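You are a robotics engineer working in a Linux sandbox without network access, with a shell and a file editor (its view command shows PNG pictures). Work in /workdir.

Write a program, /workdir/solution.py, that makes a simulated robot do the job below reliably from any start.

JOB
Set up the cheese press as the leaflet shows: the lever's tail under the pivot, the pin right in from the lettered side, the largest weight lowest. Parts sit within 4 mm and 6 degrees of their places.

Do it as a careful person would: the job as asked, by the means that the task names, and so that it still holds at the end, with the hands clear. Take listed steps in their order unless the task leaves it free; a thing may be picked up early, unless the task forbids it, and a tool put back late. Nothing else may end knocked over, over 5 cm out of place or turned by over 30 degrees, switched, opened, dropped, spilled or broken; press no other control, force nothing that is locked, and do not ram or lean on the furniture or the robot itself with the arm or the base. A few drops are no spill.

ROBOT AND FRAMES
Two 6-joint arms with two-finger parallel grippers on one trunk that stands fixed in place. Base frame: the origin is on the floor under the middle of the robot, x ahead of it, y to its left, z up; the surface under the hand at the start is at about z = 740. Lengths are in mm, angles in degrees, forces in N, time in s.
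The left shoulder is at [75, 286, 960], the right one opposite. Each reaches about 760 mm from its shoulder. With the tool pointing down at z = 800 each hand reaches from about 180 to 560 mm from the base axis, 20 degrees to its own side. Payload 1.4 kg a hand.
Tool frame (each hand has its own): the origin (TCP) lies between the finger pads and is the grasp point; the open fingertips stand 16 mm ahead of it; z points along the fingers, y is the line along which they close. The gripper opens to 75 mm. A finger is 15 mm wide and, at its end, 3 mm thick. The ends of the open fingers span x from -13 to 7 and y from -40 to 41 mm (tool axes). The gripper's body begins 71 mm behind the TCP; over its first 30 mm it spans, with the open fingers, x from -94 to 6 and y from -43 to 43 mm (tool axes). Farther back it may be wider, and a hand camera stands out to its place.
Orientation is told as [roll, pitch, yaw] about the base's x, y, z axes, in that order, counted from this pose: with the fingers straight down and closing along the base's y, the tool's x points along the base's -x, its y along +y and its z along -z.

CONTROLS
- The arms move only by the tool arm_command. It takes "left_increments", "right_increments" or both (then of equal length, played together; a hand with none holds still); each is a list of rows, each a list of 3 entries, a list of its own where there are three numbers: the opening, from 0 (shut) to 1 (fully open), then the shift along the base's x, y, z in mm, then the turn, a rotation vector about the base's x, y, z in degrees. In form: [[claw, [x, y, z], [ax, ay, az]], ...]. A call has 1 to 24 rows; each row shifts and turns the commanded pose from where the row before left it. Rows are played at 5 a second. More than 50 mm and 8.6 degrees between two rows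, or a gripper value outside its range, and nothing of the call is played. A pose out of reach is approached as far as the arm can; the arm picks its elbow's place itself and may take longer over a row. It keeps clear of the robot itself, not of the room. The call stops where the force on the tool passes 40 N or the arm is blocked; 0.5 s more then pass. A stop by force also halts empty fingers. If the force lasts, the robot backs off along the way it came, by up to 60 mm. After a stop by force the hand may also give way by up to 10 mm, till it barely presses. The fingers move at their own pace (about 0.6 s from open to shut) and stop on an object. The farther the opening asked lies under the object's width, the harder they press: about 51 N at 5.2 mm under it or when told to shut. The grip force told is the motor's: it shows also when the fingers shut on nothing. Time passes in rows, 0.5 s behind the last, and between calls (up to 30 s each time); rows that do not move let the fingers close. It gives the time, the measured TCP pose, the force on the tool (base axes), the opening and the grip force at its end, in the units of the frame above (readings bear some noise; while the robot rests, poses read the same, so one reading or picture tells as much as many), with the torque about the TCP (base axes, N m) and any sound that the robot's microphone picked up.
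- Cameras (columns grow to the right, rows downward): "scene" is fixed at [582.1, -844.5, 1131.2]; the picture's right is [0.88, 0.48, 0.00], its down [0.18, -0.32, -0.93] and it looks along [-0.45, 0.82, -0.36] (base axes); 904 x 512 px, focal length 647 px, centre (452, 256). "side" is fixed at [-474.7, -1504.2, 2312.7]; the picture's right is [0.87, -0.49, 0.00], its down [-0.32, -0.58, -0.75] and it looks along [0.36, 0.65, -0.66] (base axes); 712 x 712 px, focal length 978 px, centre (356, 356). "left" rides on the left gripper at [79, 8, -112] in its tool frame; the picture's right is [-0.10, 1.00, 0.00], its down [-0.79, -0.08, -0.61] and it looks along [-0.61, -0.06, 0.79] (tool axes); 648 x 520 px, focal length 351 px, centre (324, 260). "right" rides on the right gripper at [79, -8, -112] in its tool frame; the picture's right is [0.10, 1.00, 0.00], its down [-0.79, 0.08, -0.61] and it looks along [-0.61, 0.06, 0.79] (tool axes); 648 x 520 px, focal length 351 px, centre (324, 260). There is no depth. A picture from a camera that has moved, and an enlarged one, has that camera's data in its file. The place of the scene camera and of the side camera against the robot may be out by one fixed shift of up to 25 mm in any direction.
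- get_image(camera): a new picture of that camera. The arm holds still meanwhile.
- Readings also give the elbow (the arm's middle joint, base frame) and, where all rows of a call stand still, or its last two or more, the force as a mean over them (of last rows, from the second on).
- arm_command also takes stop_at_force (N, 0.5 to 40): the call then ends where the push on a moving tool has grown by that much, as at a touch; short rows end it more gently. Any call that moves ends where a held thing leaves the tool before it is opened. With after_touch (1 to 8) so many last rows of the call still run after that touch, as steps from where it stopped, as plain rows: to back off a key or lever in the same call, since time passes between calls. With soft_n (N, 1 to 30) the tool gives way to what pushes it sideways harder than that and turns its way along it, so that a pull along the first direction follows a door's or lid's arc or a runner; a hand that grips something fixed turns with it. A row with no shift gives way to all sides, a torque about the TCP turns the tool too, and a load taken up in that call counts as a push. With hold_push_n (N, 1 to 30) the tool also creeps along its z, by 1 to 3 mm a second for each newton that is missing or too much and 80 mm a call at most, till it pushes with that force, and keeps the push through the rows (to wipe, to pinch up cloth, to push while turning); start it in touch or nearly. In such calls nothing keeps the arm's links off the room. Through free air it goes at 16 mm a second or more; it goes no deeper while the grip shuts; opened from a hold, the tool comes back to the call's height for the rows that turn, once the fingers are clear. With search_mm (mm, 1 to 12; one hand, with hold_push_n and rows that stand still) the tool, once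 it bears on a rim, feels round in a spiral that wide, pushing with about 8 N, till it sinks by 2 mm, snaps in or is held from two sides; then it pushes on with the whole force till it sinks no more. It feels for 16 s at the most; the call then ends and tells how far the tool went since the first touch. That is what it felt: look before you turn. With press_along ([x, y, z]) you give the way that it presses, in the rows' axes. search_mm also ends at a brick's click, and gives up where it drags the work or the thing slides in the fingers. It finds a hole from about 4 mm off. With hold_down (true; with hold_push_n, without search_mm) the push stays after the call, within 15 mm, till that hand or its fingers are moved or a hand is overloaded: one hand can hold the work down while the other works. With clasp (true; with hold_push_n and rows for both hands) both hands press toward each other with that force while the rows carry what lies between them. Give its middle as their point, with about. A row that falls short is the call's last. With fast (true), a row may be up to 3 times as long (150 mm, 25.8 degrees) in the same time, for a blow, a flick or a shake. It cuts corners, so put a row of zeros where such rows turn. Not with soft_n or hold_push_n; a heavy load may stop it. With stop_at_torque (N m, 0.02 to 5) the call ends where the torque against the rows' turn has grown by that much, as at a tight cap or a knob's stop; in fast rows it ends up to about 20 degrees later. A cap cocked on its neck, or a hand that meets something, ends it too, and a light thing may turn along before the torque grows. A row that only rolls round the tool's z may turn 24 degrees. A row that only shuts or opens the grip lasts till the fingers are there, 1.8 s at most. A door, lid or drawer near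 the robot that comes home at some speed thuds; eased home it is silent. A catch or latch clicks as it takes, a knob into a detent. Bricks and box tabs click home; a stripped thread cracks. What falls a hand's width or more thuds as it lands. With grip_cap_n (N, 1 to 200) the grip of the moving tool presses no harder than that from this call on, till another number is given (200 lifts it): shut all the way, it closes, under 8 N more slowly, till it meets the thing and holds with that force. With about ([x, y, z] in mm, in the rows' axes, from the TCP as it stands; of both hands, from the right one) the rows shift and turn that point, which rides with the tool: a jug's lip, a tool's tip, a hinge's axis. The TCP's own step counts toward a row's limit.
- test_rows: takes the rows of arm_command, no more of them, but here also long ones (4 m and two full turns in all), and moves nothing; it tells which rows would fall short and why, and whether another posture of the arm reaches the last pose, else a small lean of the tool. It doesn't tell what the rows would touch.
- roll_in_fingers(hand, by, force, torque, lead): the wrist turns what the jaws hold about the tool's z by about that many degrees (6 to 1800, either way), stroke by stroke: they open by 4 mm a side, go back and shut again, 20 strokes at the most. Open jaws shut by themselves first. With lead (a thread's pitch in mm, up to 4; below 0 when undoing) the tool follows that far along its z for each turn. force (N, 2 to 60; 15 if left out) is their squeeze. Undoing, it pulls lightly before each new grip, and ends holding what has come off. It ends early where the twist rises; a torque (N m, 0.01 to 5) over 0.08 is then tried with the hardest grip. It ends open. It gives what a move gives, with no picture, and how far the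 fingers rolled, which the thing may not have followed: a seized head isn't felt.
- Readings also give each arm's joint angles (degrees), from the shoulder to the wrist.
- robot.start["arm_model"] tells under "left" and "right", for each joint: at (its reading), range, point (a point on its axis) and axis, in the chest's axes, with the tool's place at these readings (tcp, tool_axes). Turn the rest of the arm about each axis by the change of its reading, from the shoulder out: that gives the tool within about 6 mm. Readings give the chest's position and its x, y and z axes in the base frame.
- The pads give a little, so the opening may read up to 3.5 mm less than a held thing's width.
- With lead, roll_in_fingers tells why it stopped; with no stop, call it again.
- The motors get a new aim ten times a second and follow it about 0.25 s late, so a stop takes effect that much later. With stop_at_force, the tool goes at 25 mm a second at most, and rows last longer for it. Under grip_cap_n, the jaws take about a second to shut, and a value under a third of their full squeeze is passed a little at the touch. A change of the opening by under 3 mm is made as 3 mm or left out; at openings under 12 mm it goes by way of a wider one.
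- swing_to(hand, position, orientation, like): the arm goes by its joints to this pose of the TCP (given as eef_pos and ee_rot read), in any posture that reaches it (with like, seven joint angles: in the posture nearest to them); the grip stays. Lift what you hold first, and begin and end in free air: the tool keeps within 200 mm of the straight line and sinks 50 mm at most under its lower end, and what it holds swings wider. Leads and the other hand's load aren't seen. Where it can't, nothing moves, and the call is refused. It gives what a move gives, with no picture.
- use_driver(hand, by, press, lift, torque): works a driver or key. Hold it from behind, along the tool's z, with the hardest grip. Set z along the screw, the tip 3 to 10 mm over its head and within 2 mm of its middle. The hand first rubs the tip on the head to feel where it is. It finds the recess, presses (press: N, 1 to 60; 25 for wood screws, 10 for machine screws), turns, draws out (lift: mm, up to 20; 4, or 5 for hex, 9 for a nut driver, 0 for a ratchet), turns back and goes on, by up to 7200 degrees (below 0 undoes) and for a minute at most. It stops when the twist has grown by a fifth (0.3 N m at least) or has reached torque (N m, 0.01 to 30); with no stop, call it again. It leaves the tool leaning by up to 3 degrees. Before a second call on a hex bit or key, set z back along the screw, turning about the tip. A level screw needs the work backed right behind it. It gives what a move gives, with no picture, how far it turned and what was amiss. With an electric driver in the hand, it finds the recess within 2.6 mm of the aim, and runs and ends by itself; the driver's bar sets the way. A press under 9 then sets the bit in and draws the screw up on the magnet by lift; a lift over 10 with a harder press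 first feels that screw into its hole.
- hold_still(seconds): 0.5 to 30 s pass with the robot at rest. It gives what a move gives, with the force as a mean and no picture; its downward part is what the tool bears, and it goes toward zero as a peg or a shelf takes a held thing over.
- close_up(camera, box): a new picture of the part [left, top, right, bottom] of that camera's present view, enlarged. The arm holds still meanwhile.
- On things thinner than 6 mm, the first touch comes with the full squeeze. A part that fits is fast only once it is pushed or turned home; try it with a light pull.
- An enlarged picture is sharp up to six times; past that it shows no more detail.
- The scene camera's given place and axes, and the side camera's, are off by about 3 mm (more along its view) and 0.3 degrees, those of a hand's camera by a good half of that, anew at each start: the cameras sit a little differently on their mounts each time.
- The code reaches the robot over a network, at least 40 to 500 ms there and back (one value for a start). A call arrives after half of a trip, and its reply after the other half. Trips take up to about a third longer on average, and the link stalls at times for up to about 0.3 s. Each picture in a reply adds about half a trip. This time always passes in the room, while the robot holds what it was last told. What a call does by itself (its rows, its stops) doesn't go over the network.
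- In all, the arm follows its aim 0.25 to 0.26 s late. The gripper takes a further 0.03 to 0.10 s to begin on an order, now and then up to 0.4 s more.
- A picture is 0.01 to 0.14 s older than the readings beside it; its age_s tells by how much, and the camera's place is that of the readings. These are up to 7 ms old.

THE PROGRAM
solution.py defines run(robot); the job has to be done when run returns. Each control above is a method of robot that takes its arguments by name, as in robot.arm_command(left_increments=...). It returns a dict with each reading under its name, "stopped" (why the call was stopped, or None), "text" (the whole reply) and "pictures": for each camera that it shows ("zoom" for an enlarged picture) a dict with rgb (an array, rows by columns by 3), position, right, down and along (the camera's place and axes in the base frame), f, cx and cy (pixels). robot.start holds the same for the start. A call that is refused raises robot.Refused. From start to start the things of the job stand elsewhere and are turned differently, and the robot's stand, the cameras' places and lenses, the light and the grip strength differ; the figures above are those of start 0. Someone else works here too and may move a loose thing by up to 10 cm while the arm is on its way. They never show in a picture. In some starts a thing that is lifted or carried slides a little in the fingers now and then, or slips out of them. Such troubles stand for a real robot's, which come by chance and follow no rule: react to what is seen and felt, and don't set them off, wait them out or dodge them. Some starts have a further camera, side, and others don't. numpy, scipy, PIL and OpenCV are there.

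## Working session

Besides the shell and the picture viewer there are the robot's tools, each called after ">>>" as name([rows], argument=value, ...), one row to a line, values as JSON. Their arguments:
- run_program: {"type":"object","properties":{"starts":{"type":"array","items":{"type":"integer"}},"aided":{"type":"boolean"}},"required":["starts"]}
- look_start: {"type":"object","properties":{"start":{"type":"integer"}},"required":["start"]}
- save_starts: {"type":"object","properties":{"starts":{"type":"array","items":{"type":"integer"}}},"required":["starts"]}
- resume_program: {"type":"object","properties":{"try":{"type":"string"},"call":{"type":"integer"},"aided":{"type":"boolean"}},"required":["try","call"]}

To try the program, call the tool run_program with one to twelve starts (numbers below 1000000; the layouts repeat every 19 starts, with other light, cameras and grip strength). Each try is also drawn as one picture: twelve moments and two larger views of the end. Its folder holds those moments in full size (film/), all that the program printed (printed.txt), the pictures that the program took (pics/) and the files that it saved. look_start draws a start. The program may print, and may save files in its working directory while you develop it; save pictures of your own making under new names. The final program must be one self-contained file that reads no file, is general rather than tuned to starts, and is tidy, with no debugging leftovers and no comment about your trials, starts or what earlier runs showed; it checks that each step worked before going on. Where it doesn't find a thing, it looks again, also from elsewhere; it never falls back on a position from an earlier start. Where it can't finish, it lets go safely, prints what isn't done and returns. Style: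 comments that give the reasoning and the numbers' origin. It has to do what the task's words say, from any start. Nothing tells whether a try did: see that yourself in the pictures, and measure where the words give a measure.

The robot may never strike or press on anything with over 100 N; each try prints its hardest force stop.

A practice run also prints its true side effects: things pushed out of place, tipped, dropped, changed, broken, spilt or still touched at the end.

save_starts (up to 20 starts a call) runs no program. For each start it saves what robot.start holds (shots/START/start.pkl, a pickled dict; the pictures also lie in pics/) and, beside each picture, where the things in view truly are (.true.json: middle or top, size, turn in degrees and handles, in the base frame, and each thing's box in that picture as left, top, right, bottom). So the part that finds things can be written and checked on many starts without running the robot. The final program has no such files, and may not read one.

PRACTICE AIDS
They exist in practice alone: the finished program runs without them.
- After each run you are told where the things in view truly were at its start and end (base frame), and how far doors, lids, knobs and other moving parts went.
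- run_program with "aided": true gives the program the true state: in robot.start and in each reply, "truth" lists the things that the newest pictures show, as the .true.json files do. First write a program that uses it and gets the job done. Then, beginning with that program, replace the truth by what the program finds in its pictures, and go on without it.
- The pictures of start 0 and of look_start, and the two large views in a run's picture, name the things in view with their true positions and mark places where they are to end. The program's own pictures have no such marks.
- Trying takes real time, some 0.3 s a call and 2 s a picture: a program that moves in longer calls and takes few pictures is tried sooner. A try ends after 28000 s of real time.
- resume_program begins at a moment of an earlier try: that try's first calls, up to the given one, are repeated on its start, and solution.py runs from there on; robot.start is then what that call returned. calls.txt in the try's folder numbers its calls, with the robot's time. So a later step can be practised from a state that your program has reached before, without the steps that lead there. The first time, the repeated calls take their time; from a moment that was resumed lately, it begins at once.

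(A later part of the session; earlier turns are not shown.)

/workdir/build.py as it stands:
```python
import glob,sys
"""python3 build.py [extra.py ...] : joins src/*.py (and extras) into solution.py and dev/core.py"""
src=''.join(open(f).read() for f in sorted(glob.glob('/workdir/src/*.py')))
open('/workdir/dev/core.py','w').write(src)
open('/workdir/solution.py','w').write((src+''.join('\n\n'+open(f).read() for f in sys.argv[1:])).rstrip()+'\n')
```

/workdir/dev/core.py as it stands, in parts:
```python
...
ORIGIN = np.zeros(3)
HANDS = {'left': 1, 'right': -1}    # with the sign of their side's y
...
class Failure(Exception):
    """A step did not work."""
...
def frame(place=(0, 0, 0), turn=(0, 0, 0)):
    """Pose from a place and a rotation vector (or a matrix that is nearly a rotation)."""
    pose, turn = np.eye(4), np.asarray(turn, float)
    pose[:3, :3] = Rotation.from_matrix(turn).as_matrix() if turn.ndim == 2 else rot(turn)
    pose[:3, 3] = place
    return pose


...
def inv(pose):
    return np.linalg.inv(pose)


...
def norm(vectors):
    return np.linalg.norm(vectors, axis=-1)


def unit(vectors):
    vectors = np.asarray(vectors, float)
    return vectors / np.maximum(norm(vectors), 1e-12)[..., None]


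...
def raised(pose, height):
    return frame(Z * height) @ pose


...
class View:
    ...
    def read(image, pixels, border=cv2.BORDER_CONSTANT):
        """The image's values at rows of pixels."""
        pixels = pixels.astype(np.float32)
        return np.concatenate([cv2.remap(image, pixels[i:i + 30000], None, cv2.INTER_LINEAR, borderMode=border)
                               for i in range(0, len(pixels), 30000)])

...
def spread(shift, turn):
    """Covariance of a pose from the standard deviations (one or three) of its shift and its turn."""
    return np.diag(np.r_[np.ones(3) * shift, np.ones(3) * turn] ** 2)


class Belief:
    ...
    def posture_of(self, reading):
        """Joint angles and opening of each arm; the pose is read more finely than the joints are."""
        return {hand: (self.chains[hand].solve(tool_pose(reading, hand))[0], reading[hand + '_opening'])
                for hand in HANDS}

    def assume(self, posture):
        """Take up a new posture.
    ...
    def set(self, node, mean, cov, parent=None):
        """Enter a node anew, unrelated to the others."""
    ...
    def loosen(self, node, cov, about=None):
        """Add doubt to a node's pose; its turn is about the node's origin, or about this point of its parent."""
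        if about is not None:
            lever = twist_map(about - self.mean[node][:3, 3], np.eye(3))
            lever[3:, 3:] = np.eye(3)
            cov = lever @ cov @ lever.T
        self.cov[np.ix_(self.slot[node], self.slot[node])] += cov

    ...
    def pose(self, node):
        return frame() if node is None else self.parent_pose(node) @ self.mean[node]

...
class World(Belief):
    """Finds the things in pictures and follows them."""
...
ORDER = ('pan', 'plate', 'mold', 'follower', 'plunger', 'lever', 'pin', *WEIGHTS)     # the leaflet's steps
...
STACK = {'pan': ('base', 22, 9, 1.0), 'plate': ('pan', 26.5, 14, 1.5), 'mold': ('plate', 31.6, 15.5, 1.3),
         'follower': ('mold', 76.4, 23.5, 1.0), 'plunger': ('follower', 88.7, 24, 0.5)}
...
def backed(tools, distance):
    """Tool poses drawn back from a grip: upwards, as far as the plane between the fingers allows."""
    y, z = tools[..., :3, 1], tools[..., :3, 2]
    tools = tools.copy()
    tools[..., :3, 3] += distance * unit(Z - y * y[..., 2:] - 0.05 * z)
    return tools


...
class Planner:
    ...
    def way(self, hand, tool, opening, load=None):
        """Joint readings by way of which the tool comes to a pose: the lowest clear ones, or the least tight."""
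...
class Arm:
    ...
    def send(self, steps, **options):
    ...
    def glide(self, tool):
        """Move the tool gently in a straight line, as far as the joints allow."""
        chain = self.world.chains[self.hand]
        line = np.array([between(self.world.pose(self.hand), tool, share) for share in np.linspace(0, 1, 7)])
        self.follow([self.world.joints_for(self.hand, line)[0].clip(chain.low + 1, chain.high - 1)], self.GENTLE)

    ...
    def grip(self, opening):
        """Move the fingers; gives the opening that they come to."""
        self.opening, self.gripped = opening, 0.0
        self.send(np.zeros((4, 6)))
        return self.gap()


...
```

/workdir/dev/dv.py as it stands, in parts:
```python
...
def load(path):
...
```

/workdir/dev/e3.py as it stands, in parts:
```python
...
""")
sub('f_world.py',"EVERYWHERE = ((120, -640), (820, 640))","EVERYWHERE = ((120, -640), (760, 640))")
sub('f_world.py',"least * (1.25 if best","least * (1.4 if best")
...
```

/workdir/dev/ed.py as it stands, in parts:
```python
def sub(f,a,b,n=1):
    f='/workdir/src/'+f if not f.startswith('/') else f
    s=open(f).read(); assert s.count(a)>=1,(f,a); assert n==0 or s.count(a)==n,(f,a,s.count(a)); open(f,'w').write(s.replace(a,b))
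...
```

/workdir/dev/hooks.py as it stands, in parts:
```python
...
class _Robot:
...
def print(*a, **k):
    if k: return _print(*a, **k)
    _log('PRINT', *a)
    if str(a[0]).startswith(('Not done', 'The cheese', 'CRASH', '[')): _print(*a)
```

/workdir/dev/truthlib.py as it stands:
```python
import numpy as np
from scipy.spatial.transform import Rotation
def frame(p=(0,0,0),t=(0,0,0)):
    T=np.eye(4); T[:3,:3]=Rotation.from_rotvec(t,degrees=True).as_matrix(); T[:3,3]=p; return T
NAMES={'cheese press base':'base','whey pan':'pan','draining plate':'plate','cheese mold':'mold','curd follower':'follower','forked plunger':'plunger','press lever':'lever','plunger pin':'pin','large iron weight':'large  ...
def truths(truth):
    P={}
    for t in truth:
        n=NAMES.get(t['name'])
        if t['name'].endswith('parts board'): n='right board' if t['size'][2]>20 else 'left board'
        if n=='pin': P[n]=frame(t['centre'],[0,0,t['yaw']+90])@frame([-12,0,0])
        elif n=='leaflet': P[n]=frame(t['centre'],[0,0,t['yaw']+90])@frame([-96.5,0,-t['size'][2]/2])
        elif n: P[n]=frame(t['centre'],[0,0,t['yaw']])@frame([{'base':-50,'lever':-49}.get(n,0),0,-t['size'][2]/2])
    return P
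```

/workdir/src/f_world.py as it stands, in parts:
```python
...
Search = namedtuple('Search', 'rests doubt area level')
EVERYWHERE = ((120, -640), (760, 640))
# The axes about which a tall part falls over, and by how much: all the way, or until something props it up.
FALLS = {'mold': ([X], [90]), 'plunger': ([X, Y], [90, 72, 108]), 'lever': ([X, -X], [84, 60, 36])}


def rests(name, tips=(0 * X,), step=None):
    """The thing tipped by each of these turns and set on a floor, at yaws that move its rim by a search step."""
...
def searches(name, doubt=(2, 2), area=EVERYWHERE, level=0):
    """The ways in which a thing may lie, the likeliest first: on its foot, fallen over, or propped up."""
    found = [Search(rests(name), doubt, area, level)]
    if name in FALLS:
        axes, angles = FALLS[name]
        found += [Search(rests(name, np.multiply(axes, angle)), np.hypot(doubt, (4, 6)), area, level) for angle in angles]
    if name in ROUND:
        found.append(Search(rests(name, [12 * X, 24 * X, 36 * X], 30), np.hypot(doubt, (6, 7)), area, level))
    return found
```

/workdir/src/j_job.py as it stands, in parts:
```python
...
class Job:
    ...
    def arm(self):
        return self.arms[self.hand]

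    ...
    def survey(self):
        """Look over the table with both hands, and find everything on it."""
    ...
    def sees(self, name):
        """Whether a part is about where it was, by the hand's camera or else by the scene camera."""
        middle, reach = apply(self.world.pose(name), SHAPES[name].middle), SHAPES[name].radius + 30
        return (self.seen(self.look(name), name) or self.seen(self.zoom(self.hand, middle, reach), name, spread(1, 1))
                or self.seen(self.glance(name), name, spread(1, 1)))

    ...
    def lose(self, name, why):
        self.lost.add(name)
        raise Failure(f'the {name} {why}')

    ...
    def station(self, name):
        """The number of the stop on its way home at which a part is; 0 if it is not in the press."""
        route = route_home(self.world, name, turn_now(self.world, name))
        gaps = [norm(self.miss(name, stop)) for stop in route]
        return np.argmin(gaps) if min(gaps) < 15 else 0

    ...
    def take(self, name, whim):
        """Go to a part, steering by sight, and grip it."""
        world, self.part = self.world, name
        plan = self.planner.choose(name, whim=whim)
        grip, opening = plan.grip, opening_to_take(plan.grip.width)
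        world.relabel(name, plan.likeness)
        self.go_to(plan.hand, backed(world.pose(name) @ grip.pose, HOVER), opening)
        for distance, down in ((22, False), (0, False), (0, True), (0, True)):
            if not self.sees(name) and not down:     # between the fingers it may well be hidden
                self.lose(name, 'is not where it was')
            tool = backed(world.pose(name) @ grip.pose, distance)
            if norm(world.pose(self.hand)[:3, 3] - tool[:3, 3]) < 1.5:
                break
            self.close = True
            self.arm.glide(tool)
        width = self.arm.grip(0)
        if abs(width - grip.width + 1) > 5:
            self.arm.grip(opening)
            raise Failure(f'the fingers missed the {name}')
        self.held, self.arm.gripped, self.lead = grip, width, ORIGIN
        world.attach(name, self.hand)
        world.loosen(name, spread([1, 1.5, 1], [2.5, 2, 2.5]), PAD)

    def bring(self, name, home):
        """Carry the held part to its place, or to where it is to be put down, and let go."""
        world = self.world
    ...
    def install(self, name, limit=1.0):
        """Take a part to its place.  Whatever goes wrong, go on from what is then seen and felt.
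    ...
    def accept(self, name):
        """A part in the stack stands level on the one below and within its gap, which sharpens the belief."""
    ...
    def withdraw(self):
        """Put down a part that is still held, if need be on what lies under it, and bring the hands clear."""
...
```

View /workdir/m.png

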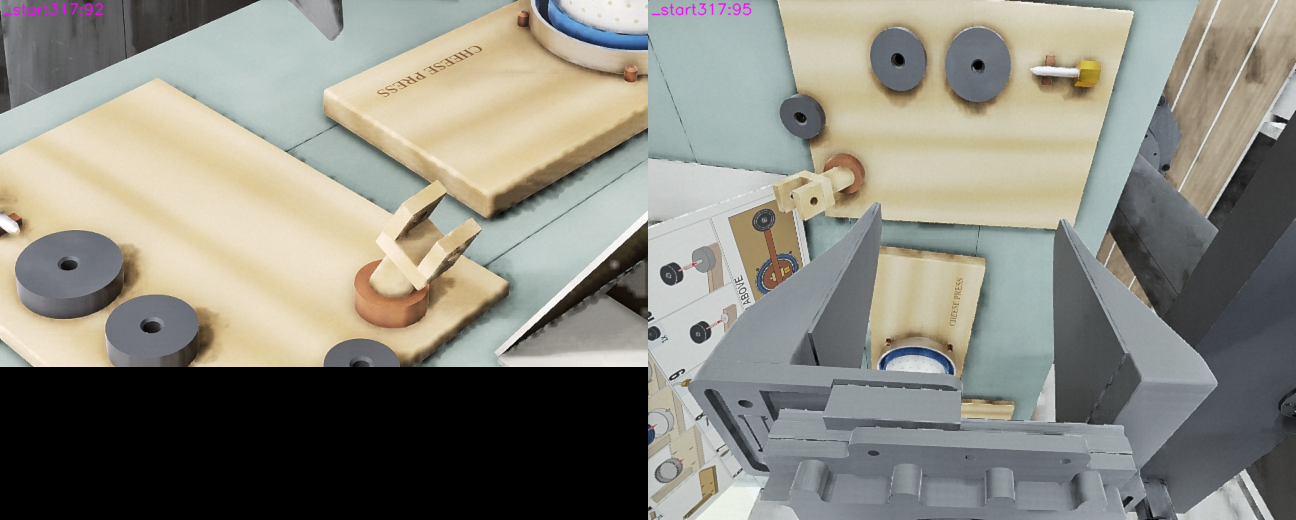

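```bash
cd /workdir/dev; cat ed.py; cat > /tmp/e1.py <<'EOF'
from ed import *
sub('f_world.py','''# The axes about which a tall part falls over, and by how much: all the way, or until something props it up.
FALLS = {'mold': ([X], [90]), 'plunger': ([X, Y], [90, 72, 108]), 'lever': ([X, -X], [84, 60, 36])}
''','''# By how much a tall part falls over, and about which axes: all the way, or until something props it up.
# The plunger's stem may also jam askew in the mouth of a ring, leaning any way.
FALLS = {'mold': {90: [X]}, 'lever': dict.fromkeys((84, 60, 36), [X, -X]),
         'plunger': {90: [X, Y], 26: [X, X + Y, Y, Y - X], 72: [X, Y], 108: [X, Y]}}
''')
sub('f_world.py','''    if name in FALLS:
        axes, angles = FALLS[name]
        found += [Search(rests(name, np.multiply(axes, angle)), np.hypot(doubt, (4, 6)), area, level) for angle in angles]
''','''    for angle, axes in FALLS.get(name, {}).items():
        found.append(Search(rests(name, angle * unit(np.array(axes))), np.hypot(doubt, (4, 6)), area, level))
''')
EOF
PYTHONPATH=. python3 /tmp/e1.py; cd ..; python3 build.py dev/hooks.py; cd dev; export OMP_NUM_THREADS=1; (python3 t83.py 028_start308 plunger 91 92 93 94 95 > /tmp/a.txt 2>&1; cp ../m.png /tmp/m308.png) & (sleep 15; python3 t83.py 028_start317 plunger 91 92 93 94 95 > /tmp/b.txt 2>&1); wait; cat /tmp/a.txt /tmp/b.txt
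```

```text
def sub(f,a,b,n=1):
    f='/workdir/src/'+f if not f.startswith('/') else f
    s=open(f).read(); assert s.count(a)>=1,(f,a); assert n==0 or s.count(a)==n,(f,a,s.count(a)); open(f,'w').write(s.replace(a,b))
def cut(f,a,b,new):
    f='/workdir/src/'+f if not f.startswith('/') else f
    s=open(f).read(); i=s.index(a); j=s.index(b,i+1) if b else len(s); open(f,'w').write(s[:i]+new+s[j:])
   91 [ 567.2 -271.7  763.7] yaw 72 up [0. 1. 0.] q 0.51 c 0.99 sh 0.19 len 165 m 0.00 across 135 0.56
91 False [ 559.3 -244.4  826.7] 7s
92 False [ 559.2 -244.5  826.7] 13s
   93 [ 559.1 -246.8  758.7] yaw -91 up [-0.5 -0.1  0.9] q 0.53 c 0.85 sh 1.00 len 310 m 0.03 across 136 0.55
      92 [ 559.1 -246.8  758.7] yaw -91 up [-0.5 -0.1  0.9] q 0.32 c 0.90 sh 1.00 len 1130 m -0.09 
      91 [ 559.1 -246.8  758.7] yaw -91 up [-0.5 -0.1  0.9] q 0.66 c 0.99 sh 0.11 len 105 m 0.00 
93 False [ 559.2 -244.5  826.7] 13s
94 False [ 559.2 -244.5  826.7] 12s
   95 [567.2 -98.  762. ] yaw 80 up [-0. -0.  1.] q 0.72 c 1.00 sh 0.26 len 95 m 0.00 across 62 0.69
   95 [563.2 -94.  762. ] yaw 0 up [-0.  0.  1.] q 0.65 c 1.00 sh 0.24 len 64 m 0.00 across 56 0.71
   95 [563.3 -96.2 769.3] yaw -107 up [-0.1 -0.3  0.9] q 0.55 c 0.93 sh 0.37 len 166 m 0.02 across 74 0.29
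      94 [563.3 -96.2 769.3] yaw -107 up [-0.1 -0.3  0.9] q 0.20 c 1.00 sh 0.06 len 52 m -0.01 
      93 [563.3 -96.2 769.3] yaw -107 up [-0.1 -0.3  0.9] q 0.12 c 0.63 sh 0.83 len 305 m -0.16 
      92 [563.3 -96.2 769.3] yaw -107 up [-0.1 -0.3  0.9] q 0.14 c 0.53 sh 1.00 len 1070 m -0.18 
      91 [563.3 -96.2 769.3] yaw -107 up [-0.1 -0.3  0.9] q 0.10 c 0.80 sh 0.71 len 651 m -0.14 
95 False [ 559.3 -244.5  826.7] 14s
   91 [ 568.8 -201.1  757.4] yaw 92 up [0.4 0.  0.9] q 0.78 c 0.95 sh 0.92 len 606 m 0.26 across 426 0.73
   91 [ 570.2 -196.   757. ] yaw -75 up [ 0.4 -0.   0.9] q 0.63 c 0.77 sh 0.94 len 705 m 0.12 across 438 0.48
   91 [ 673.  -199.7  780.9] yaw 96 up [ 0.9  0.1 -0.4] q 0.52 c 0.84 sh 0.59 len 178 m 0.01 across 67 0.62
   91 [ 684.4 -193.4  779.5] yaw -176 up [ 0.9  0.  -0.4] q 0.53 c 0.88 sh 0.75 len 202 m 0.02 across 97 0.40
91 True [ 568.8 -201.1  757.4] 5s
   92 [ 562.9 -200.3  756. ] yaw 94 up [0.5 0.  0.9] q 0.74 c 0.92 sh 0.99 len 1130 m 0.24 across 703 0.73
      91 [ 564.4 -201.7  757.9] yaw 93 up [0.5 0.  0.9] q 0.75 c 0.94 sh 0.91 len 489 m 0.23 
92 True [ 564.4 -201.7  757.9] 9s
   93 [ 564.6 -202.1  757.6] yaw 92 up [0.5 0.  0.9] q 0.64 c 0.98 sh 1.00 len 303 m 0.14 across 192 0.59
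      92 [ 564.6 -202.1  758.3] yaw 93 up [0.5 0.  0.9] q 0.73 c 0.92 sh 0.99 len 1143 m 0.23 
      91 [ 564.5 -201.9  758.3] yaw 93 up [0.5 0.  0.9] q 0.76 c 0.96 sh 0.94 len 656 m 0.24 
93 True [ 564.5 -201.9  758.3] 8s
94 False [ 523.  -210.1  809.3] 12s
   95 [ 566.3 -201.   755.9] yaw 93 up [0.4 0.  0.9] q 0.58 c 1.00 sh 1.00 len 471 m 0.08 across 297 0.64
      94 [ 566.3 -201.   755.9] yaw 93 up [0.4 0.  0.9] q 0.57 c 0.98 sh 0.11 len 46 m 0.00 
      93 [ 565.5 -201.8  757.3] yaw 93 up [0.5 0.  0.9] q 0.64 c 0.99 sh 1.00 len 306 m 0.14 
      92 [ 564.9 -202.3  758.4] yaw 93 up [0.5 0.  0.9] q 0.74 c 0.92 sh 0.99 len 1136 m 0.23 
      91 [ 564.9 -202.2  758.3] yaw 93 up [0.5 0.  0.9] q 0.73 c 0.96 sh 0.93 len 537 m 0.21 
95 True [ 564.9 -202.2  758.3] 9s
```

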